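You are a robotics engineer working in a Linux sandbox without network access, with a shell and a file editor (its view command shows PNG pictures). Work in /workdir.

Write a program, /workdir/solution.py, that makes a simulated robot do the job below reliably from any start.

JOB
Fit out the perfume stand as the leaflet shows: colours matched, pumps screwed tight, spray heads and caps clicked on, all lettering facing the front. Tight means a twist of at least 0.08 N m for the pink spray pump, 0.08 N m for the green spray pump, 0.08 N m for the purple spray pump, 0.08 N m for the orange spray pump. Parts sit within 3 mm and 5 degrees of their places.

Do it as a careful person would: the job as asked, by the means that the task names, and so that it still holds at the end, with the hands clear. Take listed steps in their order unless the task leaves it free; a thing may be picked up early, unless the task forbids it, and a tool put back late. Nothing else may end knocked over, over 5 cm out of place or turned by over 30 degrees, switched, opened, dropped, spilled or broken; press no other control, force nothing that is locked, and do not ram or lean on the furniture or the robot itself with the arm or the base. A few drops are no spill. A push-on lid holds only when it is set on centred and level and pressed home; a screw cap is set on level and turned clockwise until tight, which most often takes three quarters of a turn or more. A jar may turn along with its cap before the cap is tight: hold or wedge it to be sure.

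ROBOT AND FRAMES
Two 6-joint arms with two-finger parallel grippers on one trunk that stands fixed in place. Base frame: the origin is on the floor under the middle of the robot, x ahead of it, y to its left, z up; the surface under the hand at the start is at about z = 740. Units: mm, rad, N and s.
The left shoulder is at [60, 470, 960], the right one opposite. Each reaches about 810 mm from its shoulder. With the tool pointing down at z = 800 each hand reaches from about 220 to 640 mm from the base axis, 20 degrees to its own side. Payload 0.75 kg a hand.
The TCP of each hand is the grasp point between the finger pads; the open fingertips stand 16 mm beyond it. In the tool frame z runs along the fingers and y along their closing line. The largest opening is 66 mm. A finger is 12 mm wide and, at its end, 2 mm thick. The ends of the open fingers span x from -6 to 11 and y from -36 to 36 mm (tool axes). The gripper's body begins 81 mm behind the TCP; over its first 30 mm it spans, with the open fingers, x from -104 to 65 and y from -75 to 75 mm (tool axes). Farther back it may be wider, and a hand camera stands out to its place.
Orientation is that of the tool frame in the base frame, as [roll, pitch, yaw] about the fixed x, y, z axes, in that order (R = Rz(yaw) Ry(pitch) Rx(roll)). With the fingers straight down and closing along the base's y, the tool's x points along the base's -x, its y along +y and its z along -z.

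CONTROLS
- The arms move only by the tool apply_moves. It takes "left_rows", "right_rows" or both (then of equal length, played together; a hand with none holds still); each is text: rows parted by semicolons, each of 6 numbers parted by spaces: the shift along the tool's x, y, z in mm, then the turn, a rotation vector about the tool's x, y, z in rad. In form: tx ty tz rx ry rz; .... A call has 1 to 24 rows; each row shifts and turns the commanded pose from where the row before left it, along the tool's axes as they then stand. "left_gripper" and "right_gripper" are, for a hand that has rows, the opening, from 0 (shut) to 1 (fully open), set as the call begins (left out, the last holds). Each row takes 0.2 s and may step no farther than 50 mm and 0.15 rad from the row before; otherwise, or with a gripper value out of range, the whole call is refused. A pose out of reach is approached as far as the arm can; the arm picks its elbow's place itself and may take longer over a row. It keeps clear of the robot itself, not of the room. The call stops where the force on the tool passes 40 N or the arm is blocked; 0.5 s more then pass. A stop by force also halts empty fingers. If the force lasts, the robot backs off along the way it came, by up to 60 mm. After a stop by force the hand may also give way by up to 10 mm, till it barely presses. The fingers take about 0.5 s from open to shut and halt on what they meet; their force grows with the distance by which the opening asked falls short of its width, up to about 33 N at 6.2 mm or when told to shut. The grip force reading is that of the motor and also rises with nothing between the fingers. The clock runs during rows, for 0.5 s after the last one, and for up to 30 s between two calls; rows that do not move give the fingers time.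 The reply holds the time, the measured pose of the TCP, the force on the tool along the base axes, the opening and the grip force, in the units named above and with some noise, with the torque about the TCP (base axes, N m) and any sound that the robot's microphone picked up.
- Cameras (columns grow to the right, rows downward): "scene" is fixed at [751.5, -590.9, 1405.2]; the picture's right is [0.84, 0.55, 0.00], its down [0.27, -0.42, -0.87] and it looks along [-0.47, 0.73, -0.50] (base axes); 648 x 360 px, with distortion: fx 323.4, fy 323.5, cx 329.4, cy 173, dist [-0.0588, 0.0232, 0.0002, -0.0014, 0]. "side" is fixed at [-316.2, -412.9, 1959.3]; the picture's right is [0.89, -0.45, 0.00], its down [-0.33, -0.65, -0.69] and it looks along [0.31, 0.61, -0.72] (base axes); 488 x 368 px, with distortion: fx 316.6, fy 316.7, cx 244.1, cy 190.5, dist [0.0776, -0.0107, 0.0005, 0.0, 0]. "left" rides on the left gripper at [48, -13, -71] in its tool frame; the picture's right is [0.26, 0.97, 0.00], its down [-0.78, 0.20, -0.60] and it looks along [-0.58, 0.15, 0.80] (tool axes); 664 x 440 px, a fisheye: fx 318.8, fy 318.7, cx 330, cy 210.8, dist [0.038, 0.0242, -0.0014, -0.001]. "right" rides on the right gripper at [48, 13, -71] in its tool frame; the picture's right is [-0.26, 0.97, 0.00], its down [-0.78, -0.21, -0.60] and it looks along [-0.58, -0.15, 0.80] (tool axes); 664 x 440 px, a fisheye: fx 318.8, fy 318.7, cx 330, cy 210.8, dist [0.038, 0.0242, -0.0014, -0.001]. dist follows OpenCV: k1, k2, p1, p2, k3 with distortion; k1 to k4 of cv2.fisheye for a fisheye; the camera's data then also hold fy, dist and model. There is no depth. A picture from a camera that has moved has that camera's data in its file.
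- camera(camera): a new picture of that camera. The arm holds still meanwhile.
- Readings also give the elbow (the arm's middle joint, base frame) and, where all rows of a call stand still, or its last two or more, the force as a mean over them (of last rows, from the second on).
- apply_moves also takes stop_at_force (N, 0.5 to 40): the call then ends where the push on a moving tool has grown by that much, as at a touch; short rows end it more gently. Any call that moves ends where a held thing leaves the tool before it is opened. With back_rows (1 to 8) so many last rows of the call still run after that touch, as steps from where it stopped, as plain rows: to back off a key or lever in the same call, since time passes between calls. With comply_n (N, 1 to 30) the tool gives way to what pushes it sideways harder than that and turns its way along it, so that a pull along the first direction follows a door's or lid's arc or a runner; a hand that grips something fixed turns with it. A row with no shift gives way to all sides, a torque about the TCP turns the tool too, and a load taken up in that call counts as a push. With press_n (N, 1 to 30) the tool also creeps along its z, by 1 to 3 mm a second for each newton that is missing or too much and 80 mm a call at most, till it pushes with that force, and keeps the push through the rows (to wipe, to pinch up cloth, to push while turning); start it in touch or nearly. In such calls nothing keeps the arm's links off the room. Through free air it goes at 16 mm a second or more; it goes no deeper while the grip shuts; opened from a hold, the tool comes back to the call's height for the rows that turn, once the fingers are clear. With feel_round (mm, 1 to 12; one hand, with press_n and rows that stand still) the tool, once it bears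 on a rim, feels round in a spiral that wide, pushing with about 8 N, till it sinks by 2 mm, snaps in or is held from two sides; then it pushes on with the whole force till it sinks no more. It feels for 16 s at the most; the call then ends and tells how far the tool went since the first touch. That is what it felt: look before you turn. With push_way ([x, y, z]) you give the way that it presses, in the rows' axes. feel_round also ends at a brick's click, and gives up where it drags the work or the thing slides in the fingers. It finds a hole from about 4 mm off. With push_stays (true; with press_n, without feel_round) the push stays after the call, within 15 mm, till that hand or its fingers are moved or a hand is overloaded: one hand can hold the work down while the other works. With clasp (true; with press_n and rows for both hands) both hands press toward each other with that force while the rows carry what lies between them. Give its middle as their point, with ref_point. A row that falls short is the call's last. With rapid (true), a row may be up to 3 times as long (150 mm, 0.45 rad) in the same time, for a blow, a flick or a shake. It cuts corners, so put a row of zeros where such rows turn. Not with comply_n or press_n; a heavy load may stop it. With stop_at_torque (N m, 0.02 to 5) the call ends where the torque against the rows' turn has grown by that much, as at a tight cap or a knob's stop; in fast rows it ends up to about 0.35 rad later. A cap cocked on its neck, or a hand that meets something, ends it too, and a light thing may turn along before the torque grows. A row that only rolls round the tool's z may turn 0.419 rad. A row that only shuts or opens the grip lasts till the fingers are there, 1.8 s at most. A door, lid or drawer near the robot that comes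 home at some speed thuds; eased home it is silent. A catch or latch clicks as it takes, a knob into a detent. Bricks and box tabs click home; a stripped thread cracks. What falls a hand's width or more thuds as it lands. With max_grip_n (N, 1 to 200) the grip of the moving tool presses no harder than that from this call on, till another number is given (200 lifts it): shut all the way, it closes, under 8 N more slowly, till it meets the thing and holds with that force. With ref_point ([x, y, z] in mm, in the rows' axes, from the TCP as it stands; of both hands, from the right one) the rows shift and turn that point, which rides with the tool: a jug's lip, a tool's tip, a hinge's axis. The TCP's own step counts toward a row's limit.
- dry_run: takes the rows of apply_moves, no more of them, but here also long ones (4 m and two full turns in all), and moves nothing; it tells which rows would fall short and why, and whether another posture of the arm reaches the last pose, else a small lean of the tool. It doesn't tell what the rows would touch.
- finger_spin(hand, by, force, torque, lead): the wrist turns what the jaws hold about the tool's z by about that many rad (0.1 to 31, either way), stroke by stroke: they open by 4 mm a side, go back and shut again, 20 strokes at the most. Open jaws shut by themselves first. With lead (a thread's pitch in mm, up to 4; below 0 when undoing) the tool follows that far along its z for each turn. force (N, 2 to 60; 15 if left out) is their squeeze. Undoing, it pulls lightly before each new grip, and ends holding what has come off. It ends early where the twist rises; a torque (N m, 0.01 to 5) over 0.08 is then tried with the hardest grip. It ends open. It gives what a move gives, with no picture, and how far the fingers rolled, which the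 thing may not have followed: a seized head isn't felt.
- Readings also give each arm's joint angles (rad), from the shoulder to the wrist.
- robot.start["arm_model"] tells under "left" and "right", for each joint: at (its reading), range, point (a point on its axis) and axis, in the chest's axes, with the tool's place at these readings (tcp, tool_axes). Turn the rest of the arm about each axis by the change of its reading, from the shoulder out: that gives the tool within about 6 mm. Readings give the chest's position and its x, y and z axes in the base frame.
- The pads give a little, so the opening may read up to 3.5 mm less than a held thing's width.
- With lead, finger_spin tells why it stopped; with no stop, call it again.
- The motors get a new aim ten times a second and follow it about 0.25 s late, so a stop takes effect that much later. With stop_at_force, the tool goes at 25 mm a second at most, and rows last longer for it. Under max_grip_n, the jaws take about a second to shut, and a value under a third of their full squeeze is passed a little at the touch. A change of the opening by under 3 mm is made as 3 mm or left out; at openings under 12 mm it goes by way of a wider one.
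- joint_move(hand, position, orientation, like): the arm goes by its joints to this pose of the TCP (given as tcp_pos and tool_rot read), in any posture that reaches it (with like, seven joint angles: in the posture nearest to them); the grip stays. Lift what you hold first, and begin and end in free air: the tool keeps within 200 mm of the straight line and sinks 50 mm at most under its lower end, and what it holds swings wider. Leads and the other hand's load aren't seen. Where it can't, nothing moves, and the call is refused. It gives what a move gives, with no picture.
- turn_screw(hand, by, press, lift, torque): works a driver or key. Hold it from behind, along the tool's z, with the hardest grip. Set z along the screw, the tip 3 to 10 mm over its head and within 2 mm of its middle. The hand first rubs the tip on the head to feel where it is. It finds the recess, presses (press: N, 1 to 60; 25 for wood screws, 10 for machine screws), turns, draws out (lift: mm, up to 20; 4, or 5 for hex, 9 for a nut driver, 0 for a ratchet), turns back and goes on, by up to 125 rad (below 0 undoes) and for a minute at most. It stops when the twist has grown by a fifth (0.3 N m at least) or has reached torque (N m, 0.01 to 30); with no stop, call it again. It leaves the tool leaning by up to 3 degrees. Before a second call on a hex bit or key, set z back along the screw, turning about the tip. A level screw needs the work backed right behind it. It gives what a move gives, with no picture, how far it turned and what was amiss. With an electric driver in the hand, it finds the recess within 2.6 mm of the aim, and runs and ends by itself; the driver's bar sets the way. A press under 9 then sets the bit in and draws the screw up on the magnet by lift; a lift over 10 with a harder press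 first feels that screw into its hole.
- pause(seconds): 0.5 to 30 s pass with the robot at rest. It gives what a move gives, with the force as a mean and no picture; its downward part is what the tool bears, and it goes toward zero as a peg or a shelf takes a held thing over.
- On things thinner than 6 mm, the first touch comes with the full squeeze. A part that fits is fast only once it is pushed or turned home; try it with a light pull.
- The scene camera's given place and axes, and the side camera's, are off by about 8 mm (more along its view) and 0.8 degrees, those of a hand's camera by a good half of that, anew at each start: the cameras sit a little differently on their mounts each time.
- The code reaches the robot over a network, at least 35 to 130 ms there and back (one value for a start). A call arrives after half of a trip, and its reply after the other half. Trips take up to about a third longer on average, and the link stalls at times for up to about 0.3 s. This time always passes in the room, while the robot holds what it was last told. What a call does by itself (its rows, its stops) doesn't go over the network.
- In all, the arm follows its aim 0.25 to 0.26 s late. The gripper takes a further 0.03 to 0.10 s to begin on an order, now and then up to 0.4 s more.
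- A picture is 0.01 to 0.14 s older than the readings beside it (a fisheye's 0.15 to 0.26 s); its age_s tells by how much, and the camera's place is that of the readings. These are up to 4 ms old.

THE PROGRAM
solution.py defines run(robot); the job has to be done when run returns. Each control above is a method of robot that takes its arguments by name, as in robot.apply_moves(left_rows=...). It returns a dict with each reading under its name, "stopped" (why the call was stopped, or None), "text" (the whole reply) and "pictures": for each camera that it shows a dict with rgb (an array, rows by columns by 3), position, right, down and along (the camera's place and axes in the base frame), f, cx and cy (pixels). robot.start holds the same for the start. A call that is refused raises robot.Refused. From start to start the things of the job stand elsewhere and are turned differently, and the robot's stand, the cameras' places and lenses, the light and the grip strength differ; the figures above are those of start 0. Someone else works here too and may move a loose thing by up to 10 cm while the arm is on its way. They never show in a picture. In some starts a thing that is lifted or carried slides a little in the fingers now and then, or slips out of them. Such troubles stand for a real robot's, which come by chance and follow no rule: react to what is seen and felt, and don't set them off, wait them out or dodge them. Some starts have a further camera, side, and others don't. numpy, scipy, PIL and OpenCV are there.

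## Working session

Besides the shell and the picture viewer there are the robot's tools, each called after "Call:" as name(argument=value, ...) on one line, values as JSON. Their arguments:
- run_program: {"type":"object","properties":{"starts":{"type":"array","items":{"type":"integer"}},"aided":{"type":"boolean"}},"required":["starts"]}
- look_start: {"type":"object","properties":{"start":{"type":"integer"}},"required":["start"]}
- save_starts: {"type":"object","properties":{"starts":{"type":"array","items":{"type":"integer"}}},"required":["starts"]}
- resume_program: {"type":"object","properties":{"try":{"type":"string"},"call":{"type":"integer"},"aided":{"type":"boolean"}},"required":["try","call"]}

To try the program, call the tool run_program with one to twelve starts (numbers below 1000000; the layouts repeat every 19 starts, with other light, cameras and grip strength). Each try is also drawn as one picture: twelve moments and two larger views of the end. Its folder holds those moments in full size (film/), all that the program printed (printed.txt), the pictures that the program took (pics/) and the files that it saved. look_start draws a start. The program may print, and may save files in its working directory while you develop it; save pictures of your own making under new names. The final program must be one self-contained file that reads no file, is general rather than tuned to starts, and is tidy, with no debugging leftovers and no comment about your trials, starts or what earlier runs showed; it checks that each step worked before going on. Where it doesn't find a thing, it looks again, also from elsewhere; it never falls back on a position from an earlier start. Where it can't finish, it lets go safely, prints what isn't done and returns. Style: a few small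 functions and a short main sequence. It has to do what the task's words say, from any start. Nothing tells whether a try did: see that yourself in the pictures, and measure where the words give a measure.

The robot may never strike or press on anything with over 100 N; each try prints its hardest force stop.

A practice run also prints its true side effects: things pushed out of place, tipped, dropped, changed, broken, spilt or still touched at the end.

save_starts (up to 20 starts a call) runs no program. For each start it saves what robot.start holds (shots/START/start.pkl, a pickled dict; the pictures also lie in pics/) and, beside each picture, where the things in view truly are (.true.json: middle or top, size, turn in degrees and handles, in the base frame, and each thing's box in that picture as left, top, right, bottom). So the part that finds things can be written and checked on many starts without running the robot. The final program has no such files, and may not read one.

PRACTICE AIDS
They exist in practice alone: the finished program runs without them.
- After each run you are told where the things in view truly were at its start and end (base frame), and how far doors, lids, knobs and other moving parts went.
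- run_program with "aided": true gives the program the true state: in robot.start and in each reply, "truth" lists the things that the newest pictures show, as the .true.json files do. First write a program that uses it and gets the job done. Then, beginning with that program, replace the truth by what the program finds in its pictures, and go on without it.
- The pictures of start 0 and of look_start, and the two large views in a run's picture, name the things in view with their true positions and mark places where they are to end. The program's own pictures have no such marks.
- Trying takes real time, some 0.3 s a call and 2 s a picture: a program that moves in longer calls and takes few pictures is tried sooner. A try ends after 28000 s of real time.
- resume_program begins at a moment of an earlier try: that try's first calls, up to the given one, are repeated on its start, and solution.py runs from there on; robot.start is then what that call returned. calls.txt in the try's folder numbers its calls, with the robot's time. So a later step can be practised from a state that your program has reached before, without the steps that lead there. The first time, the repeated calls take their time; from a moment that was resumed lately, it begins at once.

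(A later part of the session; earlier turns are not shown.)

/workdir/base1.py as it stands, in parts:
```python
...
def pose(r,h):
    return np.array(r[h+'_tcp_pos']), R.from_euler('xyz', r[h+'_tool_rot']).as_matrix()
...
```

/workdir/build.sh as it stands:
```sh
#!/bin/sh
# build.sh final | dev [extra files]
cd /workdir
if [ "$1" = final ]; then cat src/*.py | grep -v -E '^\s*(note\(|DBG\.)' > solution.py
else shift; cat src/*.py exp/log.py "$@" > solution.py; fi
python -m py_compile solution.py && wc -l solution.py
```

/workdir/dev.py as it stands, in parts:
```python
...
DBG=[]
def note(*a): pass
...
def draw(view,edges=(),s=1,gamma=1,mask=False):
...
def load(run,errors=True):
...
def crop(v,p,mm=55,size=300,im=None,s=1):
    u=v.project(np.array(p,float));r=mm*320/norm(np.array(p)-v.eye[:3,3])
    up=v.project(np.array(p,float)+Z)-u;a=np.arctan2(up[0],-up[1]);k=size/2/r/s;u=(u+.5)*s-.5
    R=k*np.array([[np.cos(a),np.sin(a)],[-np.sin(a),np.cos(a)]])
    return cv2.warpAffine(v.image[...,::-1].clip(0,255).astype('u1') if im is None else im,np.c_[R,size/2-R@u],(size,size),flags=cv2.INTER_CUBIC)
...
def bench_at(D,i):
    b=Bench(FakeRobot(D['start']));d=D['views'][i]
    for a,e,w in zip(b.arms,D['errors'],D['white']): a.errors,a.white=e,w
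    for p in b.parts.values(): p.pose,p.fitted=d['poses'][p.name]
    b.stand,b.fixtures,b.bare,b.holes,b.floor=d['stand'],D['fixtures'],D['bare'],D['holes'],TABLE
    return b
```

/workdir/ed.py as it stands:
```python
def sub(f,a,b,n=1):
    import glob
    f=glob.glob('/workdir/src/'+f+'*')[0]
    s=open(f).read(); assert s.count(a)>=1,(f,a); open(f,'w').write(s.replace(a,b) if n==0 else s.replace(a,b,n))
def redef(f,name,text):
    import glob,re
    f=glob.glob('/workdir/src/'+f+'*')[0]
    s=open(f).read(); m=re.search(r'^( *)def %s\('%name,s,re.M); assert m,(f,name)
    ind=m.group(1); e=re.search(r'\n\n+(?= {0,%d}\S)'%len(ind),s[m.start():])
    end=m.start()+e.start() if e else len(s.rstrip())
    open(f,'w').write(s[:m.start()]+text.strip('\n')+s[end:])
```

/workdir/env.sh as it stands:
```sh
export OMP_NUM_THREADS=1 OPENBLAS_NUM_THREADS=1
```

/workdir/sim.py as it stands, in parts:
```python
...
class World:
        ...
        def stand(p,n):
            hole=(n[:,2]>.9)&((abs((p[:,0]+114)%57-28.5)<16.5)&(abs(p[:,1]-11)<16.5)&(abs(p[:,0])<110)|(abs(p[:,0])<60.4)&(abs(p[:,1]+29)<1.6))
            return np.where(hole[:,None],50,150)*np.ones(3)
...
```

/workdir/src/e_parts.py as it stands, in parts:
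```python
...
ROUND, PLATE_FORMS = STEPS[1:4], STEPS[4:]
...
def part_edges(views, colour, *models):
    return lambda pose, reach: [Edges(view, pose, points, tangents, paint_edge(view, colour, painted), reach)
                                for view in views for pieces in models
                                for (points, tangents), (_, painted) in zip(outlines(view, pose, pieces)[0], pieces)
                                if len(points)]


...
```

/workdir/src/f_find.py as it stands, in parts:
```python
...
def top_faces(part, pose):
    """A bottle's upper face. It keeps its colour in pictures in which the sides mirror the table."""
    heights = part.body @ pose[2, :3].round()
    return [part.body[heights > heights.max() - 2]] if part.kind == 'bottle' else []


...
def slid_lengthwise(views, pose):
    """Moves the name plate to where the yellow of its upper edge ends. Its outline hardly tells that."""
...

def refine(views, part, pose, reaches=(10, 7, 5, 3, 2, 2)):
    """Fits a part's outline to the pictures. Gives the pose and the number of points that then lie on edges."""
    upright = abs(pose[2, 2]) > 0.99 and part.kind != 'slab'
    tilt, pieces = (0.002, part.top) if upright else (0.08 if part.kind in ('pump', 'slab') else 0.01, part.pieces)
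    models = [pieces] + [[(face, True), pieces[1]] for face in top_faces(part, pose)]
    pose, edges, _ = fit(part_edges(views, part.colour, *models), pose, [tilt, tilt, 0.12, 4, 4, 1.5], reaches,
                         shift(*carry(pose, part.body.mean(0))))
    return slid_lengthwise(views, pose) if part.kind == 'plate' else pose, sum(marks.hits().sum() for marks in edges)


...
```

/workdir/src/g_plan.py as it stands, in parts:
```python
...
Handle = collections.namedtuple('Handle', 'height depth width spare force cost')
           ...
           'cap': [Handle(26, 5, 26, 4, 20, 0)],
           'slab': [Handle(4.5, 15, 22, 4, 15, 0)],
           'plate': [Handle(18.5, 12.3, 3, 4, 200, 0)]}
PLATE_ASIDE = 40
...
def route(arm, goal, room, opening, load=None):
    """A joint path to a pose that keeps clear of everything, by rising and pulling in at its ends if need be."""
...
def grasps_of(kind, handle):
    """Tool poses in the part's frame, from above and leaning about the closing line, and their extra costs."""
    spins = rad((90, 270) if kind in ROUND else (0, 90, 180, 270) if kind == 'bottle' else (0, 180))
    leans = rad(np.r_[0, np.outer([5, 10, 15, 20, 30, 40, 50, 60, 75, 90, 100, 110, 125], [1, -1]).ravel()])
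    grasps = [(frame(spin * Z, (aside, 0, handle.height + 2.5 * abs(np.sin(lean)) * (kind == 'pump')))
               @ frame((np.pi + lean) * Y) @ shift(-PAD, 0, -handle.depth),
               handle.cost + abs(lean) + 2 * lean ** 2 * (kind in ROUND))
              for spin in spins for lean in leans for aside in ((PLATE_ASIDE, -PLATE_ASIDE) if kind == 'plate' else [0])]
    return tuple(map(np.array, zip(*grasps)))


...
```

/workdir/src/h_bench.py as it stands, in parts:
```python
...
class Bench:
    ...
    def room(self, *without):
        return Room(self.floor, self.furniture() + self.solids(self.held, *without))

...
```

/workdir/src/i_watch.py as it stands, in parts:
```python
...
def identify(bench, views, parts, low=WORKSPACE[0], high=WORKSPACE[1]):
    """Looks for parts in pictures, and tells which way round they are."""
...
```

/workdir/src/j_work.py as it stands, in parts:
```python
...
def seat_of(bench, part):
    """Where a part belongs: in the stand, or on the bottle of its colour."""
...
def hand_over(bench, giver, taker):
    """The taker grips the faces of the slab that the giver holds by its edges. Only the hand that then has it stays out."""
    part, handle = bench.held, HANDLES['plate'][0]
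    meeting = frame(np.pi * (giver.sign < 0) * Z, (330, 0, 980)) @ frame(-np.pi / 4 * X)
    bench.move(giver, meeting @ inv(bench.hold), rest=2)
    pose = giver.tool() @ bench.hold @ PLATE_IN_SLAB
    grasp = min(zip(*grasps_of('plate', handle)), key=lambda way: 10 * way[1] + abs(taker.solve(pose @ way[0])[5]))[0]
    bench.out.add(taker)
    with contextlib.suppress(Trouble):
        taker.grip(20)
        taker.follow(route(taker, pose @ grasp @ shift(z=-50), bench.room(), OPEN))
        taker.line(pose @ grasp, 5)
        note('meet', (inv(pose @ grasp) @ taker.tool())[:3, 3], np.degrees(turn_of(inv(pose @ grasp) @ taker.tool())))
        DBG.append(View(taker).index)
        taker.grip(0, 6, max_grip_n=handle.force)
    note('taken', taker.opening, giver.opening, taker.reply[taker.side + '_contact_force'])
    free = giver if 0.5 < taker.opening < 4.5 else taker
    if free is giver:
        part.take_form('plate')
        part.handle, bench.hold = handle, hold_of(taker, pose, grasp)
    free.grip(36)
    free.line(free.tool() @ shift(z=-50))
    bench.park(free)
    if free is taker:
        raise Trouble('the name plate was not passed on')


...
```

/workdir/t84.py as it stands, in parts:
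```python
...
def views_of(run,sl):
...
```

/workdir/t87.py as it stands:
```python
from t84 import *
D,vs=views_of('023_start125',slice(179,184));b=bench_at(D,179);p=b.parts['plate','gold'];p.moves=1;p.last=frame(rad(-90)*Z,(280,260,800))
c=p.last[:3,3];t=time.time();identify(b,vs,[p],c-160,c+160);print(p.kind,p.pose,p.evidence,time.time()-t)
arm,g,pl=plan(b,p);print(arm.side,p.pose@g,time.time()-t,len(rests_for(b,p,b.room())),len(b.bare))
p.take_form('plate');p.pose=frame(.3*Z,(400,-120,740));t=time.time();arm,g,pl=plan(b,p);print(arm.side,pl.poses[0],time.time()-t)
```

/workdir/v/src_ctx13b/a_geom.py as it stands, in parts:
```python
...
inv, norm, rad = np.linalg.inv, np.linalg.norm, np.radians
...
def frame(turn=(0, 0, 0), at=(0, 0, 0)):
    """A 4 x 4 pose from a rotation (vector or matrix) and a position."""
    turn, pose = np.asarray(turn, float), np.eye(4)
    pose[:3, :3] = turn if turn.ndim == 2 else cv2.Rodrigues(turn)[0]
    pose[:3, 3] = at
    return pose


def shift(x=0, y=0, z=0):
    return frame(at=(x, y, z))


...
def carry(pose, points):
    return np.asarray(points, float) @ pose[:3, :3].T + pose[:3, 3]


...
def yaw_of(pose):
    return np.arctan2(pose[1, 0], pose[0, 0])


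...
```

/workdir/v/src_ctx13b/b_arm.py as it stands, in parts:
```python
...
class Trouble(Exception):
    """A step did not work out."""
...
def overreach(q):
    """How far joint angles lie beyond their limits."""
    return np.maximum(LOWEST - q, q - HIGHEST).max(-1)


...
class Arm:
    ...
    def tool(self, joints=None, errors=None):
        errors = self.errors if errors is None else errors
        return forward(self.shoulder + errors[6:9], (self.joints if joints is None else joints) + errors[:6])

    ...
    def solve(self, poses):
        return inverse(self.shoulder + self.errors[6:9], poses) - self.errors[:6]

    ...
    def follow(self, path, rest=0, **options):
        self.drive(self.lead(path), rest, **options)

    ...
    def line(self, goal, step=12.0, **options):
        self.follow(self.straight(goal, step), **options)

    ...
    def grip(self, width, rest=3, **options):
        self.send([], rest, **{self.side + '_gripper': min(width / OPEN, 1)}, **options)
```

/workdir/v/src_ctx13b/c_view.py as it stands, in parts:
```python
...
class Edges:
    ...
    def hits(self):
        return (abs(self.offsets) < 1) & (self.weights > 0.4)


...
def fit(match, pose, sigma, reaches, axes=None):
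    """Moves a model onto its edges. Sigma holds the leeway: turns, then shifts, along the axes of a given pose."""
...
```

Call:
run_program(starts=[191,193,196,200], aided=true)

```text
start 191: the program ran to its end; ended at 401 s after 245 calls; force stops 0; side effects: none; picture: runs/028_start191/film.png
truly, at the start (base frame, mm): tester stand middle [416.0, 142.0, 755.0], turned -108.0 degrees; pink perfume bottle middle [561.0, 455.0, 775.0], turned 112.0 degrees; green perfume bottle middle [415.0, 447.0, 783.0], turned -123.0 degrees; purple perfume bottle middle [453.0, 357.0, 783.0], turned -132.0 degrees; orange perfume bottle middle [346.0, 313.0, 783.0], turned -26.0 degrees; name plate middle [277.0, 388.0, 760.0], turned -95.0 degrees; pink spray pump middle [440.0, -88.0, 791.0], turned -90.0 degrees; pink spray head middle [300.0, -178.0, 755.0], turned -90.0 degrees; pink perfume cap middle [365.0, -133.0, 767.0], turned -90.0 degrees; green spray pump middle [440.0, -178.0, 791.0], turned -90.0 degrees; green spray head middle [300.0, -43.0, 755.0], turned -90.0 degrees; green perfume cap middle [365.0, -88.0, 767.0], turned -90.0 degrees; purple spray pump middle [440.0, -43.0, 791.0], turned -90.0 degrees; purple spray head middle [300.0, -132.0, 755.0], turned -90.0 degrees; purple perfume cap middle [365.0, -178.0, 767.0], turned -90.0 degrees; orange spray pump middle [440.0, -133.0, 791.0], turned -90.0 degrees
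truly, at the end (base frame, mm): tester stand middle [416.0, 142.0, 755.0], turned -108.0 degrees; pink perfume bottle middle [453.0, 219.0, 785.0], turned -109.0 degrees; green perfume bottle middle [434.0, 165.0, 785.0], turned -109.0 degrees; purple perfume bottle middle [417.0, 112.0, 785.0], turned -108.0 degrees; orange perfume bottle middle [399.0, 57.0, 785.0], turned -108.0 degrees; name plate middle [388.0, 151.0, 772.0], turned -109.0 degrees; pink spray pump middle [440.0, -88.0, 791.0], turned -90.0 degrees; pink spray head middle [300.0, -178.0, 755.0], turned -90.0 degrees; pink perfume cap middle [365.0, -133.0, 767.0], turned -90.0 degrees; green spray pump middle [440.0, -178.0, 791.0], turned -90.0 degrees; green spray head middle [300.0, -43.0, 755.0], turned -90.0 degrees; green perfume cap middle [365.0, -88.0, 767.0], turned -90.0 degrees; purple spray pump middle [440.0, -43.0, 791.0], turned -90.0 degrees; purple spray head middle [300.0, -132.0, 755.0], turned -90.0 degrees; purple perfume cap middle [365.0, -178.0, 767.0], turned -90.0 degrees; orange spray pump middle [440.0, -133.0, 791.0], turned -90.0 degrees
dropped
Not done: pink pump, green pump, purple pump, orange pump, pink head, green head, purple head, orange head, pink cap, green cap, purple cap, orange cap

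start 193: the program ran to its end; ended at 481 s after 282 calls; force stops 0; side effects: none; picture: runs/028_start193/film.png
truly, at the start (base frame, mm): tester stand middle [323.0, -9.0, 755.0], turned -113.0 degrees; pink perfume bottle middle [481.0, 287.0, 775.0], turned 153.0 degrees; green perfume bottle middle [269.0, 273.0, 783.0], turned 46.0 degrees; purple perfume bottle middle [394.0, 189.0, 783.0], turned -95.0 degrees; orange perfume bottle middle [248.0, 102.0, 756.0], turned -22.0 degrees; name plate middle [235.0, 231.0, 760.0], turned -86.0 degrees; pink spray pump middle [390.0, -238.0, 791.0], turned -90.0 degrees; pink spray head middle [249.0, -346.0, 755.0], turned -115.0 degrees; pink perfume cap middle [315.0, -283.0, 767.0], turned -90.0 degrees; green spray pump middle [390.0, -328.0, 791.0], turned -90.0 degrees; green spray head middle [250.0, -193.0, 755.0], turned -90.0 degrees; green perfume cap middle [315.0, -238.0, 767.0], turned -90.0 degrees; purple spray pump middle [390.0, -193.0, 791.0], turned -90.0 degrees; purple spray head middle [250.0, -283.0, 755.0], turned -90.0 degrees; purple perfume cap middle [315.0, -328.0, 767.0], turned -90.0 degrees; orange spray pump middle [390.0, -283.0, 791.0], turned -90.0 degrees
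truly, at the end (base frame, mm): tester stand middle [323.0, -9.0, 755.0], turned -113.0 degrees; pink perfume bottle middle [367.0, 65.0, 785.0], turned -113.0 degrees; green perfume bottle middle [345.0, 12.0, 785.0], turned -113.0 degrees; purple perfume bottle middle [322.0, -40.0, 785.0], turned -114.0 degrees; orange perfume bottle middle [299.0, -92.0, 785.0], turned -114.0 degrees; name plate middle [297.0, 2.0, 772.0], turned -114.0 degrees; pink spray pump middle [390.0, -238.0, 791.0], turned -90.0 degrees; pink spray head middle [249.0, -346.0, 755.0], turned -115.0 degrees; pink perfume cap middle [315.0, -283.0, 767.0], turned -90.0 degrees; green spray pump middle [390.0, -328.0, 791.0], turned -90.0 degrees; green spray head middle [250.0, -193.0, 755.0], turned -90.0 degrees; green perfume cap middle [315.0, -238.0, 767.0], turned -90.0 degrees; purple spray pump middle [390.0, -193.0, 791.0], turned -90.0 degrees; purple spray head middle [250.0, -283.0, 755.0], turned -90.0 degrees; purple perfume cap middle [315.0, -328.0, 767.0], turned -90.0 degrees; orange spray pump middle [390.0, -283.0, 791.0], turned -90.0 degrees
dropped
Not done: pink pump, green pump, purple pump, orange pump, pink head, green head, purple head, orange head, pink cap, green cap, purple cap, orange cap

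start 196: the program ran to its end; ended at 701 s after 393 calls; force stops 0; side effects: none; picture: runs/028_start196/film.png
truly, at the start (base frame, mm): tester stand middle [353.0, -57.0, 755.0], turned -86.0 degrees; pink perfume bottle middle [504.0, 207.0, 775.0], turned 107.0 degrees; green perfume bottle middle [297.0, 248.0, 783.0], turned 85.0 degrees; purple perfume bottle middle [484.0, 93.0, 756.0], turned 29.0 degrees; orange perfume bottle middle [335.0, 158.0, 783.0], turned -88.0 degrees; name plate middle [260.0, 181.0, 760.0], turned -81.0 degrees; pink spray pump middle [429.0, -287.0, 791.0], turned -93.0 degrees; pink spray head middle [284.0, -368.0, 755.0], turned -93.0 degrees; pink perfume cap middle [351.0, -327.0, 767.0], turned -93.0 degrees; green spray pump middle [423.0, -376.0, 791.0], turned -93.0 degrees; green spray head middle [291.0, -234.0, 755.0], turned -93.0 degrees; green perfume cap middle [354.0, -282.0, 767.0], turned -93.0 degrees; purple spray pump middle [431.0, -242.0, 791.0], turned -93.0 degrees; purple spray head middle [286.0, -324.0, 755.0], turned -93.0 degrees; purple perfume cap middle [331.0, -386.0, 761.0], turned -176.0 degrees; orange spray pump middle [426.0, -332.0, 791.0], turned -93.0 degrees
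truly, at the end (base frame, mm): tester stand middle [353.0, -57.0, 755.0], turned -86.0 degrees; pink perfume bottle middle [359.0, 30.0, 785.0], turned -86.0 degrees; green perfume bottle middle [362.0, -28.0, 785.0], turned -86.0 degrees; purple perfume bottle middle [366.0, -85.0, 785.0], turned -86.0 degrees; orange perfume bottle middle [369.0, -142.0, 785.0], turned -86.0 degrees; name plate middle [253.0, 33.0, 741.0], turned -107.0 degrees; pink spray pump middle [429.0, -287.0, 791.0], turned -93.0 degrees; pink spray head middle [284.0, -368.0, 755.0], turned -93.0 degrees; pink perfume cap middle [351.0, -327.0, 767.0], turned -93.0 degrees; green spray pump middle [423.0, -376.0, 791.0], turned -93.0 degrees; green spray head middle [291.0, -234.0, 755.0], turned -93.0 degrees; green perfume cap middle [354.0, -282.0, 767.0], turned -93.0 degrees; purple spray pump middle [431.0, -242.0, 791.0], turned -93.0 degrees; purple spray head middle [286.0, -324.0, 755.0], turned -93.0 degrees; purple perfume cap middle [331.0, -386.0, 761.0], turned -176.0 degrees; orange spray pump middle [426.0, -332.0, 791.0], turned -93.0 degrees
the left arm was stopped in row 1 (left hand): the held thing left the tool; the commanded pose is now the measured one
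the left arm was stopped in row 4 (left hand): the held thing left the tool; the commanded pose is now the measured one
dropped
the gold plate cannot be carried to its place
the gold plate cannot be carried to its place
the gold plate cannot be carried to its place
the gold plate cannot be carried to its place
the gold plate cannot be carried to its place
the gold plate cannot be carried to its place
the gold plate cannot be carried to its place
Not done: pink pump, green pump, purple pump, orange pump, pink head, green head, purple head, orange head, pink cap, green cap, purple cap, orange cap, gold plate

start 200: the program ran to its end; ended at 493 s after 304 calls; force stops 0; side effects: none; picture: runs/028_start200/film.png
truly, at the start (base frame, mm): tester stand middle [316.0, 55.0, 755.0], turned -140.0 degrees; pink perfume bottle middle [401.0, 330.0, 783.0], turned 121.0 degrees; green perfume bottle middle [291.0, 401.0, 756.0], turned 167.0 degrees; purple perfume bottle middle [445.0, 247.0, 756.0], turned -89.0 degrees; orange perfume bottle middle [243.0, 300.0, 783.0], turned 79.0 degrees; name plate middle [209.0, 286.0, 760.0], turned -92.0 degrees; pink spray pump middle [390.0, -188.0, 791.0], turned -90.0 degrees; pink spray head middle [250.0, -278.0, 755.0], turned -90.0 degrees; pink perfume cap middle [315.0, -233.0, 767.0], turned -90.0 degrees; green spray pump middle [390.0, -278.0, 791.0], turned -90.0 degrees; green spray head middle [250.0, -143.0, 755.0], turned -90.0 degrees; green perfume cap middle [315.0, -188.0, 767.0], turned -90.0 degrees; purple spray pump middle [356.0, -112.0, 753.0], turned 156.0 degrees; purple spray head middle [250.0, -233.0, 755.0], turned -90.0 degrees; purple perfume cap middle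 [315.0, -278.0, 767.0], turned -90.0 degrees; orange spray pump middle [390.0, -233.0, 791.0], turned -90.0 degrees
truly, at the end (base frame, mm): tester stand middle [316.0, 55.0, 755.0], turned -140.0 degrees; pink perfume bottle middle [388.0, 102.0, 785.0], turned -140.0 degrees; green perfume bottle middle [344.0, 65.0, 785.0], turned -140.0 degrees; purple perfume bottle middle [302.0, 28.0, 785.0], turned -140.0 degrees; orange perfume bottle middle [258.0, -9.0, 785.0], turned -139.0 degrees; name plate middle [298.0, 77.0, 772.0], turned -140.0 degrees; pink spray pump middle [390.0, -188.0, 791.0], turned -90.0 degrees; pink spray head middle [250.0, -278.0, 755.0], turned -90.0 degrees; pink perfume cap middle [315.0, -233.0, 767.0], turned -90.0 degrees; green spray pump middle [390.0, -278.0, 791.0], turned -90.0 degrees; green spray head middle [250.0, -143.0, 755.0], turned -90.0 degrees; green perfume cap middle [315.0, -188.0, 767.0], turned -90.0 degrees; purple spray pump middle [356.0, -112.0, 753.0], turned 156.0 degrees; purple spray head middle [250.0, -233.0, 755.0], turned -90.0 degrees; purple perfume cap middle [315.0, -278.0, 767.0], turned -90.0 degrees; orange spray pump middle [390.0, -233.0, 791.0], turned -90.0 degrees
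dropped
Not done: pink pump, green pump, purple pump, orange pump, pink head, green head, purple head, orange head, pink cap, green cap, purple cap, orange cap
```

```bash
cd /workdir && . ./env.sh && for n in 191 193 196 200; do echo == $n; awk '/DROP/{n++} n>=1' runs/028_start$n/trace.txt | grep -v -E "glide|lead|stand |wagged|twists" | cut -c1-190 | head -22; done
```

```text
== 191
c196 t323 v60 DROP 7 [382.72 188.47 811.29] -105.83
c196 t323 v60 TROUBLE dropped 
c210 t348 v65 identify gold plate ([366.19 250.68 742.08] [-0. -0.  1.]) [ 0.37 -0.24]
c212 t353 v66 inspect gold plate True [ 1.03 -0.24]
c212 t353 v66 plan 1.00
c212 t353 v66 TRANSFER gold plate left lean [ 0.09 11.  ] True [389.52 146.61 752.87]
c216 t358 v68 locate gold plate [ 1.3  -1.41 -4.13] [-0.03 -0.   -0.59] 1.83
c222 t367 v68 grip 2.20 32.70
c239 t390 v71 push 3 -2.02 (2.50 -9.10 6.40) 0
c244 t397 v72 plate 1 [0. 0. 0. 0. 1. 0. 0. 0. 0.] (16.95 3.55 3.30)
c245 t401 v72 END cpu 44.16 (pink pump green pump purple pump orange pump pink head green head purple head orange head pink cap green cap purple cap orange cap)
== 193
c231 t392 v65 DROP 2 [270.1  136.1  790.91] -95.17
c231 t392 v65 TROUBLE dropped 
c245 t417 v70 identify gold plate ([252.36 194.39 743.89] [ 0. -0.  1.]) [ 0.12 -0.25]
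c247 t423 v71 inspect gold plate True [ 0.18 -0.25]
c250 t430 v72 inspect gold plate True [ 0.18 -0.9 ]
c250 t430 v72 plan 0.90
c250 t430 v72 TRANSFER gold plate left lean [ 0.04 11.  ] True [294.78  -0.79 753.39]
c254 t436 v74 locate gold plate [ 2.14  0.46 -7.9 ] [-0.   -0.04 -0.6 ] 1.99
c259 t444 v74 grip 2.10 28.80
c276 t467 v77 push 3 2.08 (0.20 -8.60 6.80) 0
c281 t476 v78 plate 1 [0.   0.   0.   0.   0.95 0.05 0.   0.   0.  ] (7.75 2.32 2.61)
c282 t481 v78 END cpu 50.56 (pink pump green pump purple pump orange pump pink head green head purple head orange head pink cap green cap purple cap orange cap)
== 196
c285 t494 v79 DROP 7 [316.59 -28.01 814.32] -85.39
c285 t494 v79 TROUBLE dropped 
c300 t524 v84 identify gold plate ([248.6   32.88 740.18] [-0.12  0.05  0.99]) [0.56 0.23]
c302 t529 v85 inspect gold plate True [0.56 0.23]
c304 t531 v86 inspect gold plate True [0.56 0.23]
c304 t531 v86 plan inf
c304 t531 v86 TROUBLE the gold plate cannot be carried to its place 
c319 t564 v91 identify gold plate ([248.37  32.76 738.22] [ 0.31 -0.1   0.94]) [ 1.98 -0.25]
c319 t564 v91 plan inf
c319 t564 v91 TROUBLE the gold plate cannot be carried to its place 
c333 t589 v96 identify gold plate ([248.35  32.72 738.85] [ 0.32 -0.1   0.94]) [ 1.95 -0.25]
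c333 t589 v96 plan inf
c333 t589 v96 TROUBLE the gold plate cannot be carried to its place 
c347 t615 v101 identify gold plate ([248.23  32.75 739.58] [ 0.36 -0.1   0.93]) [ 1.91 -0.25]
c347 t615 v101 plan inf
c347 t615 v101 TROUBLE the gold plate cannot be carried to its place 
c361 t640 v106 identify gold plate ([248.45  32.89 739.74] [ 0.34 -0.11  0.93]) [ 1.94 -0.25]
c361 t640 v106 plan inf
c361 t640 v106 TROUBLE the gold plate cannot be carried to its place 
c375 t666 v111 identify gold plate ([248.21  32.73 739.82] [ 0.35 -0.1   0.93]) [ 1.93 -0.25]
c375 t666 v111 plan inf
c375 t666 v111 TROUBLE the gold plate cannot be carried to its place 
== 200
c256 t418 v69 DROP 7 [286.96 126.91 816.27] -125.19
c256 t418 v69 TROUBLE dropped 
c270 t442 v74 identify gold plate ([270.3  167.92 742.34] [-0. -0.  1.]) [ 0.4 -0.3]
c272 t448 v75 inspect gold plate True [ 0.88 -0.3 ]
c272 t448 v75 plan 1.00
c272 t448 v75 TRANSFER gold plate left lean [ 0.04 11.  ] True [295.84  72.13 753.69]
c276 t452 v77 locate gold plate [ 0.37 -1.55 -1.97] [ 0.02 -0.01 -0.27] 1.85
c281 t460 v77 grip 2.40 24.00
c298 t481 v80 push 3 -0.65 (-1.40 -6.60 13.60) 0
c303 t489 v81 plate 1 [0. 0. 0. 0. 1. 0. 0. 0. 0.] (11.03 2.29 2.20)
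c304 t493 v81 END cpu 56.80 (pink pump green pump purple pump orange pump pink head green head purple head orange head pink cap green cap purple cap orange cap)
```

```bash
cd /workdir && . ./env.sh && cat > t88.py <<'E'
from t84 import *
run,i=sys.argv[1],int(sys.argv[2])
D,vs=views_of(run,slice(i,i+5));b=bench_at(D,i);p=b.parts['plate','gold'];p.moves=1;t=D['views'][i+4]['truth']['name plate'];print(t);c=np.array(t['centre']);p.last=frame(rad(-90)*Z,c)
identify(b,vs,[p],c-160,c+160);print(DBG,p.kind,p.pose[:3,3],np.degrees(p.pose[2,:2]),p.evidence)
ims=[]
for v in vs:
    e=part_edges([v],'gold',p.pieces)(p.pose,2);ims.append(crop(v,c,75,440,draw(v,e,3),3));print(v.eye[:3,3]-c,sum(x.hits().sum() for x in e))
cv2.imwrite('v/show.png',np.vstack([np.hstack(ims[:3]),np.hstack(ims[3:]+[0*ims[0]])]))
E
timeout 200 python t88.py 028_start196 86
```

```text
{'name': 'name plate', 'centre': [253.0, 33.0, 741.0], 'size': [120.0, 3.0, 22.0], 'yaw': -107.0, 'tilt': 90, 'foot_top_z': [740.0, 743.0]}
[('gold plate', 'slab', np.float64(1.48), 5), ('gold plate', 'plate', np.float64(0.53), 5), ('gold plate', 'plate', np.float64(0.02), 4)] slab [248.32  32.86 738.42] [ 0.67 18.79] [1.49 0.24]
[ 26.22  51.   252.  ] 47
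[-40.31  62.89 315.9 ] 94
[-22.99 -73.14 272.25] 104
[-183.48   63.24  225.27] 10
[ 48.08 157.43 232.09] 62
```

View /workdir/v/show.png

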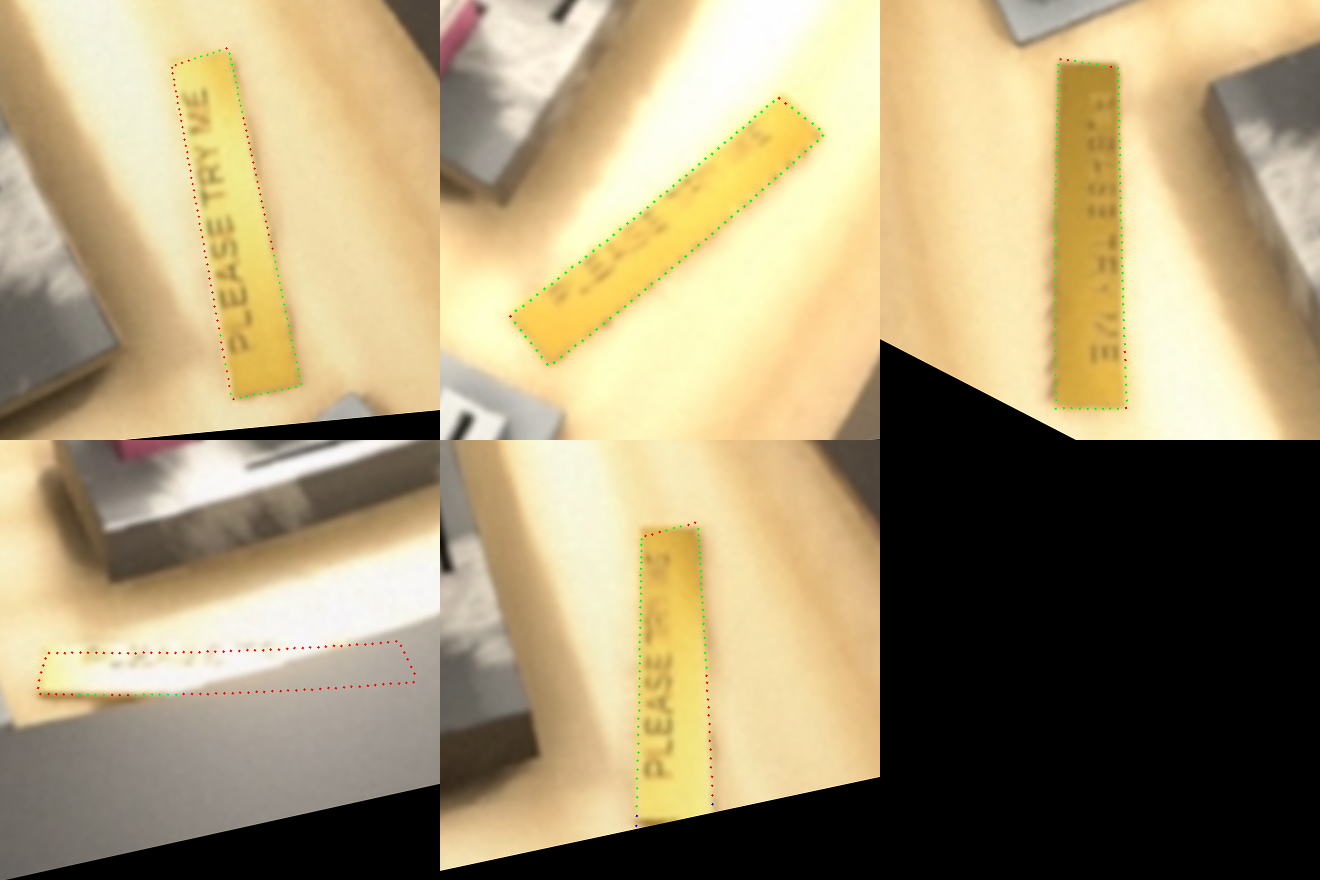

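```bash
cd /workdir && . ./env.sh && cat > e4.py <<'E'
from ed import *
redef('f_','refine','''def refine(views, part, pose, reaches=(10, 7, 5, 3, 2, 2)):
    """Fits a part's outline to the pictures. Gives the pose and the number of points that then lie on edges."""
    tilt, pieces = (0.002, part.top) if abs(pose[2, 2]) > 0.99 else (0.08 if part.kind == 'pump' else 0.01, part.pieces)
    models = [pieces] + [[(face, True), pieces[1]] for face in top_faces(part, pose)]
    tilts = (0.001, 0.05) if part.kind == 'slab' else (tilt, tilt)
    pose, edges, _ = fit(part_edges(views, part.colour, *models), pose, [*tilts, 0.12, 4, 4, 1.5], reaches,
                         frame(yaw_of(pose) * Z, carry(pose, part.body.mean(0))))
    return slid_lengthwise(views, pose) if part.kind == 'plate' else pose, sum(marks.hits().sum() for marks in edges)
''')
sub('g_',"""               handle.cost + abs(lean) + 2 * lean ** 2 * (kind in ROUND))
              for spin in spins for lean in leans for aside in ((PLATE_ASIDE, -PLATE_ASIDE) if kind == 'plate' else [0])]""",
"""               handle.cost + abs(lean) + 2 * lean ** 2 * (kind in ROUND) + abs(aside) / 100 * (kind == 'slab'))
              for spin in spins for lean in leans for aside in asides]""")
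sub('g_',"""    leans = rad(np.r_[0, np.outer""","""    asides = {'plate': (PLATE_ASIDE, -PLATE_ASIDE), 'slab': (0, 25, -25)}.get(kind, [0])
    leans = rad(np.r_[0, np.outer""")
sub('g_',"Handle(4.5, 15, 22, 4, 15, 0)","Handle(4.5, 15, 22, 4, 25, 0)")
sub('j_',"""    grasp = min(zip(*grasps_of('plate', handle)), key=lambda way: 10 * way[1] + abs(taker.solve(pose @ way[0])[5]))[0]
""","""    grasps, extras = grasps_of('plate', handle)
    gaps = norm((pose @ grasps - giver.tool())[:, :3, 3], axis=1)
    grasp = grasps[np.argmin(10 * extras + abs(taker.solve(pose @ grasps)[:, 5]) - gaps / 30)]
""")
E
python e4.py; timeout 300 python t84.py | grep -v plate; timeout 100 python t88.py 028_start196 86 | head -2; timeout 100 python t87.py
```

```text
171 [355. 326. 755.] -141.0 94 [748.0, 763.0]
    slab 1711 res 1.73 307 [-2.73  1.66  0.45] yaw 39 tilt [-4.  0.] [1.51 0.54] 0.5s
173 [369. 181. 747.] -22.0 99 [740.0, 755.0]
    slab 774 res 1.55 251 [-3.56 -0.46 -0.24] yaw -23 tilt [-2.  0.] [ 0.06 -0.06] 0.5s
176 [235. 310. 760.] -91.0 0 [749.0, 771.0]
    slab 161 res 0.36 114 [ 5.28  8.25 10.79] yaw -91 tilt [-0.  0.] [ 0.25 -0.25] 0.4s
178 [349. 209. 753.] -108.0 65 [740.0, 766.0]
    slab 760 res 1.21 127 [1.78 1.23 1.43] yaw -107 tilt [-3.  0.] [ 0.25 -0.25] 0.3s
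181 [265. 197. 758.] -115.0 7 [740.0, 775.0]
    slab 394 res 0.71 128 [-3.69  1.9  -0.27] yaw 64 tilt [7. 0.] [0.28 0.24] 0.7s
183 [403. 123. 749.] -122.0 90 [748.0, 751.0]
    slab 1855 res 1.95 411 [ 1.99 -1.53  0.31] yaw -122 tilt [ 0. -0.] [ 0.23 -0.23] 0.5s
186 [416. 347. 759.] -88.0 0 [748.0, 770.0]
    slab 503 res 1.00 114 [-11.22   2.93   9.05] yaw -87 tilt [1. 0.] [0.24 0.22] 0.3s
189 [326.  82. 773.] 172.0 90 [772.0, 775.0]
    slab 1124 res 0.93 316 [ 9.99 -4.55  0.16] yaw -9 tilt [-0.  0.] [2.39 0.01] 0.7s
125 [286. 263. 745.] -83.0 111 [740.0, 751.0]
    slab 961 res 1.47 121 [-0.6   4.3  -4.25] yaw -81 tilt [2. 0.] [ 0.24 -0.24] 0.4s
{'name': 'name plate', 'centre': [253.0, 33.0, 741.0], 'size': [120.0, 3.0, 22.0], 'yaw': -107.0, 'tilt': 90, 'foot_top_z': [740.0, 743.0]}
[('gold plate', 'slab', np.float64(1.44), 5), ('gold plate', 'plate', np.float64(0.53), 5), ('gold plate', 'plate', np.float64(0.02), 4)] slab [248.77  32.64 738.38] [-0.05  0.  ] [1.69 0.24]
slab [[  0.15   0.99  -0.01 285.4 ]
 [ -0.99   0.15   0.03 267.28]
 [  0.03   0.     1.   739.26]
 [  0.     0.     0.     1.  ]] [ 0.25 -0.25] 0.9988288879394531
left [[ -0.15   0.99  -0.01 285.81]
 [  0.99   0.15   0.05 264.63]
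 [  0.06   0.    -1.   758.63]
 [  0.     0.     0.     1.  ]] 1.0297622680664062 74 41
right [[  0.  -1.   0. 240.]
 [  1.   0.   0.  45.]
 [  0.   0.   1. 740.]
 [  0.   0.   0.   1.]] 0.1881248950958252
```

```bash
cd /workdir && . ./env.sh && cat > exp/drop.py <<'E'

LIMIT = 900
_next_part, _pick, DROPS = next_part, pick, [1]
def next_part(bench):
    for part in bench.parts.values():
        if part.kind in ROUND: part.mishaps = 8
    return _next_part(bench)
def pick(bench, arm, part, grasp):
    _pick(bench, arm, part, grasp)
    if part.kind == 'plate' and DROPS:
        DROPS.pop()
        rng = np.random.default_rng(int(abs(bench.stand[0, 3]) * 1000))
        goals = [shift(z=70) @ p @ inv(bench.hold) for p in seat_of(bench, part).poses]
        path = route(arm, max(goals, key=lambda g: -overreach(arm.solve(g))), bench.room(), arm.opening, bench.load())
        k = int(rng.integers(1, 6))
        arm.follow(path[:k])
        try: arm.line(shift(z=15) @ arm.tool() @ frame(rng.choice([-0.45, 0.45]) * X))
        except NoWay: pass
        arm.grip(30)
        note('DROP', k, (arm.tool() @ bench.hold)[:3, 3], np.degrees(yaw_of(arm.tool() @ bench.hold)))
        raise Trouble('dropped')
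E
./build.sh dev exp/drop.py
```

```text
2026 solution.py
```

Call:
run_program(starts=[191,193,194,203], aided=true)

```text
start 191: the program ran to its end; ended at 495 s after 309 calls; force stops 0; side effects: none; picture: runs/029_start191/film.png
truly, at the start (base frame, mm): tester stand middle [416.0, 142.0, 755.0], turned -108.0 degrees; pink perfume bottle middle [561.0, 455.0, 775.0], turned 112.0 degrees; green perfume bottle middle [415.0, 447.0, 783.0], turned -123.0 degrees; purple perfume bottle middle [453.0, 357.0, 783.0], turned -132.0 degrees; orange perfume bottle middle [346.0, 313.0, 783.0], turned -26.0 degrees; name plate middle [277.0, 388.0, 760.0], turned -95.0 degrees; pink spray pump middle [440.0, -88.0, 791.0], turned -90.0 degrees; pink spray head middle [300.0, -178.0, 755.0], turned -90.0 degrees; pink perfume cap middle [365.0, -133.0, 767.0], turned -90.0 degrees; green spray pump middle [440.0, -178.0, 791.0], turned -90.0 degrees; green spray head middle [300.0, -43.0, 755.0], turned -90.0 degrees; green perfume cap middle [365.0, -88.0, 767.0], turned -90.0 degrees; purple spray pump middle [440.0, -43.0, 791.0], turned -90.0 degrees; purple spray head middle [300.0, -132.0, 755.0], turned -90.0 degrees; purple perfume cap middle [365.0, -178.0, 767.0], turned -90.0 degrees; orange spray pump middle [440.0, -133.0, 791.0], turned -90.0 degrees
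truly, at the end (base frame, mm): tester stand middle [416.0, 142.0, 755.0], turned -108.0 degrees; pink perfume bottle middle [453.0, 219.0, 785.0], turned -108.0 degrees; green perfume bottle middle [435.0, 166.0, 785.0], turned -108.0 degrees; purple perfume bottle middle [417.0, 111.0, 785.0], turned -109.0 degrees; orange perfume bottle middle [399.0, 57.0, 785.0], turned -109.0 degrees; name plate middle [402.0, 323.0, 749.0], turned -92.0 degrees; pink spray pump middle [440.0, -88.0, 791.0], turned -90.0 degrees; pink spray head middle [300.0, -178.0, 755.0], turned -90.0 degrees; pink perfume cap middle [365.0, -133.0, 767.0], turned -90.0 degrees; green spray pump middle [440.0, -178.0, 791.0], turned -90.0 degrees; green spray head middle [300.0, -43.0, 755.0], turned -90.0 degrees; green perfume cap middle [365.0, -88.0, 767.0], turned -90.0 degrees; purple spray pump middle [440.0, -43.0, 791.0], turned -90.0 degrees; purple spray head middle [300.0, -132.0, 755.0], turned -90.0 degrees; purple perfume cap middle [365.0, -178.0, 767.0], turned -90.0 degrees; orange spray pump middle [440.0, -133.0, 791.0], turned -90.0 degrees
dropped
the fingers did not close well on the gold plate
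the fingers did not close well on the gold plate
the fingers did not close well on the gold plate
the fingers did not close well on the gold plate
the fingers did not close well on the gold plate
the fingers did not close well on the gold plate
the left hand did not get to its place
Not done: pink pump, green pump, purple pump, orange pump, pink head, green head, purple head, orange head, pink cap, green cap, purple cap, orange cap, gold plate

start 193: the program ran to its end; ended at 905 s after 517 calls; force stops 0; side effects: none; picture: runs/029_start193/film.png
truly, at the start (base frame, mm): tester stand middle [323.0, -9.0, 755.0], turned -113.0 degrees; pink perfume bottle middle [481.0, 287.0, 775.0], turned 153.0 degrees; green perfume bottle middle [269.0, 273.0, 783.0], turned 46.0 degrees; purple perfume bottle middle [394.0, 189.0, 783.0], turned -95.0 degrees; orange perfume bottle middle [248.0, 102.0, 756.0], turned -22.0 degrees; name plate middle [235.0, 231.0, 760.0], turned -86.0 degrees; pink spray pump middle [390.0, -238.0, 791.0], turned -90.0 degrees; pink spray head middle [249.0, -346.0, 755.0], turned -115.0 degrees; pink perfume cap middle [315.0, -283.0, 767.0], turned -90.0 degrees; green spray pump middle [390.0, -328.0, 791.0], turned -90.0 degrees; green spray head middle [250.0, -193.0, 755.0], turned -90.0 degrees; green perfume cap middle [315.0, -238.0, 767.0], turned -90.0 degrees; purple spray pump middle [390.0, -193.0, 791.0], turned -90.0 degrees; purple spray head middle [250.0, -283.0, 755.0], turned -90.0 degrees; purple perfume cap middle [315.0, -328.0, 767.0], turned -90.0 degrees; orange spray pump middle [390.0, -283.0, 791.0], turned -90.0 degrees
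truly, at the end (base frame, mm): tester stand middle [323.0, -9.0, 755.0], turned -113.0 degrees; pink perfume bottle middle [368.0, 65.0, 785.0], turned -113.0 degrees; green perfume bottle middle [345.0, 12.0, 785.0], turned -113.0 degrees; purple perfume bottle middle [322.0, -40.0, 785.0], turned -113.0 degrees; orange perfume bottle middle [299.0, -92.0, 785.0], turned -113.0 degrees; name plate middle [151.0, 148.0, 741.0], turned -78.0 degrees; pink spray pump middle [390.0, -238.0, 791.0], turned -90.0 degrees; pink spray head middle [249.0, -346.0, 755.0], turned -115.0 degrees; pink perfume cap middle [315.0, -283.0, 767.0], turned -90.0 degrees; green spray pump middle [390.0, -328.0, 791.0], turned -90.0 degrees; green spray head middle [250.0, -193.0, 755.0], turned -90.0 degrees; green perfume cap middle [315.0, -238.0, 767.0], turned -90.0 degrees; purple spray pump middle [390.0, -193.0, 791.0], turned -90.0 degrees; purple spray head middle [250.0, -283.0, 755.0], turned -90.0 degrees; purple perfume cap middle [315.0, -328.0, 767.0], turned -90.0 degrees; orange spray pump middle [390.0, -283.0, 791.0], turned -90.0 degrees
dropped
the gold plate is not to be seen
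the gold plate is not to be seen
the gold plate is not to be seen
the gold plate is not to be seen
the gold plate is not to be seen
the gold plate is not to be seen
the gold plate is not to be seen

start 194: the program ran to its end; ended at 670 s after 397 calls; force stops 0; side effects: none; picture: runs/029_start194/film.png
truly, at the start (base frame, mm): tester stand middle [320.0, -74.0, 755.0], turned -90.0 degrees; pink perfume bottle middle [411.0, 70.0, 775.0], turned -166.0 degrees; green perfume bottle middle [344.0, 259.0, 783.0], turned 49.0 degrees; purple perfume bottle middle [397.0, 147.0, 783.0], turned -95.0 degrees; orange perfume bottle middle [298.0, 179.0, 783.0], turned -176.0 degrees; name plate middle [216.0, 220.0, 760.0], turned -98.0 degrees; pink spray pump middle [375.0, -290.0, 791.0], turned -93.0 degrees; pink spray head middle [231.0, -373.0, 755.0], turned -93.0 degrees; pink perfume cap middle [298.0, -331.0, 767.0], turned -93.0 degrees; green spray pump middle [371.0, -380.0, 791.0], turned -93.0 degrees; green spray head middle [237.0, -238.0, 755.0], turned -93.0 degrees; green perfume cap middle [300.0, -286.0, 767.0], turned -93.0 degrees; purple spray pump middle [377.0, -245.0, 791.0], turned -93.0 degrees; purple spray head middle [233.0, -328.0, 755.0], turned -93.0 degrees; purple perfume cap middle [296.0, -376.0, 767.0], turned -93.0 degrees; orange spray pump middle [373.0, -335.0, 791.0], turned -93.0 degrees
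truly, at the end (base frame, mm): tester stand middle [320.0, -74.0, 755.0], turned -90.0 degrees; pink perfume bottle middle [330.0, 12.0, 785.0], turned -89.0 degrees; green perfume bottle middle [330.0, -46.0, 785.0], turned -89.0 degrees; purple perfume bottle middle [331.0, -102.0, 785.0], turned -89.0 degrees; orange perfume bottle middle [332.0, -159.0, 785.0], turned -89.0 degrees; name plate middle [291.0, -75.0, 772.0], turned -90.0 degrees; pink spray pump middle [375.0, -290.0, 791.0], turned -93.0 degrees; pink spray head middle [231.0, -373.0, 755.0], turned -93.0 degrees; pink perfume cap middle [298.0, -331.0, 767.0], turned -93.0 degrees; green spray pump middle [371.0, -380.0, 791.0], turned -93.0 degrees; green spray head middle [237.0, -238.0, 755.0], turned -93.0 degrees; green perfume cap middle [300.0, -286.0, 767.0], turned -93.0 degrees; purple spray pump middle [377.0, -245.0, 791.0], turned -93.0 degrees; purple spray head middle [233.0, -328.0, 755.0], turned -93.0 degrees; purple perfume cap middle [296.0, -376.0, 767.0], turned -93.0 degrees; orange spray pump middle [373.0, -335.0, 791.0], turned -93.0 degrees
the purple bottle does not go into its seat
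dropped
Not done: pink pump, green pump, purple pump, orange pump, pink head, green head, purple head, orange head, pink cap, green cap, purple cap, orange cap

start 203: the program ran to its end; ended at 569 s after 353 calls; force stops 0; side effects: none; picture: runs/029_start203/film.png
truly, at the start (base frame, mm): tester stand middle [413.0, 92.0, 755.0], turned -92.0 degrees; pink perfume bottle middle [536.0, 232.0, 775.0], turned 151.0 degrees; green perfume bottle middle [390.0, 398.0, 783.0], turned -67.0 degrees; purple perfume bottle middle [533.0, 342.0, 783.0], turned 92.0 degrees; orange perfume bottle middle [274.0, 400.0, 756.0], turned 80.0 degrees; name plate middle [349.0, 350.0, 760.0], turned -87.0 degrees; pink spray pump middle [490.0, -137.0, 791.0], turned -90.0 degrees; pink spray head middle [350.0, -227.0, 755.0], turned -90.0 degrees; pink perfume cap middle [415.0, -182.0, 767.0], turned -90.0 degrees; green spray pump middle [490.0, -227.0, 791.0], turned -90.0 degrees; green spray head middle [350.0, -92.0, 755.0], turned -90.0 degrees; green perfume cap middle [415.0, -137.0, 767.0], turned -90.0 degrees; purple spray pump middle [490.0, -92.0, 791.0], turned -90.0 degrees; purple spray head middle [350.0, -182.0, 755.0], turned -90.0 degrees; purple perfume cap middle [415.0, -227.0, 767.0], turned -90.0 degrees; orange spray pump middle [490.0, -182.0, 791.0], turned -90.0 degrees
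truly, at the end (base frame, mm): tester stand middle [413.0, 92.0, 755.0], turned -92.0 degrees; pink perfume bottle middle [428.0, 176.0, 785.0], turned -92.0 degrees; green perfume bottle middle [425.0, 120.0, 785.0], turned -92.0 degrees; purple perfume bottle middle [423.0, 62.0, 785.0], turned -92.0 degrees; orange perfume bottle middle [421.0, 5.0, 785.0], turned -92.0 degrees; name plate middle [384.0, 93.0, 772.0], turned -92.0 degrees; pink spray pump middle [490.0, -137.0, 791.0], turned -90.0 degrees; pink spray head middle [350.0, -227.0, 755.0], turned -90.0 degrees; pink perfume cap middle [415.0, -182.0, 767.0], turned -90.0 degrees; green spray pump middle [490.0, -227.0, 791.0], turned -90.0 degrees; green spray head middle [350.0, -92.0, 755.0], turned -90.0 degrees; green perfume cap middle [415.0, -137.0, 767.0], turned -90.0 degrees; purple spray pump middle [490.0, -92.0, 791.0], turned -90.0 degrees; purple spray head middle [350.0, -182.0, 755.0], turned -90.0 degrees; purple perfume cap middle [415.0, -227.0, 767.0], turned -90.0 degrees; orange spray pump middle [490.0, -182.0, 791.0], turned -90.0 degrees
dropped
Not done: pink pump, green pump, purple pump, orange pump, pink head, green head, purple head, orange head, pink cap, green cap, purple cap, orange cap
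```

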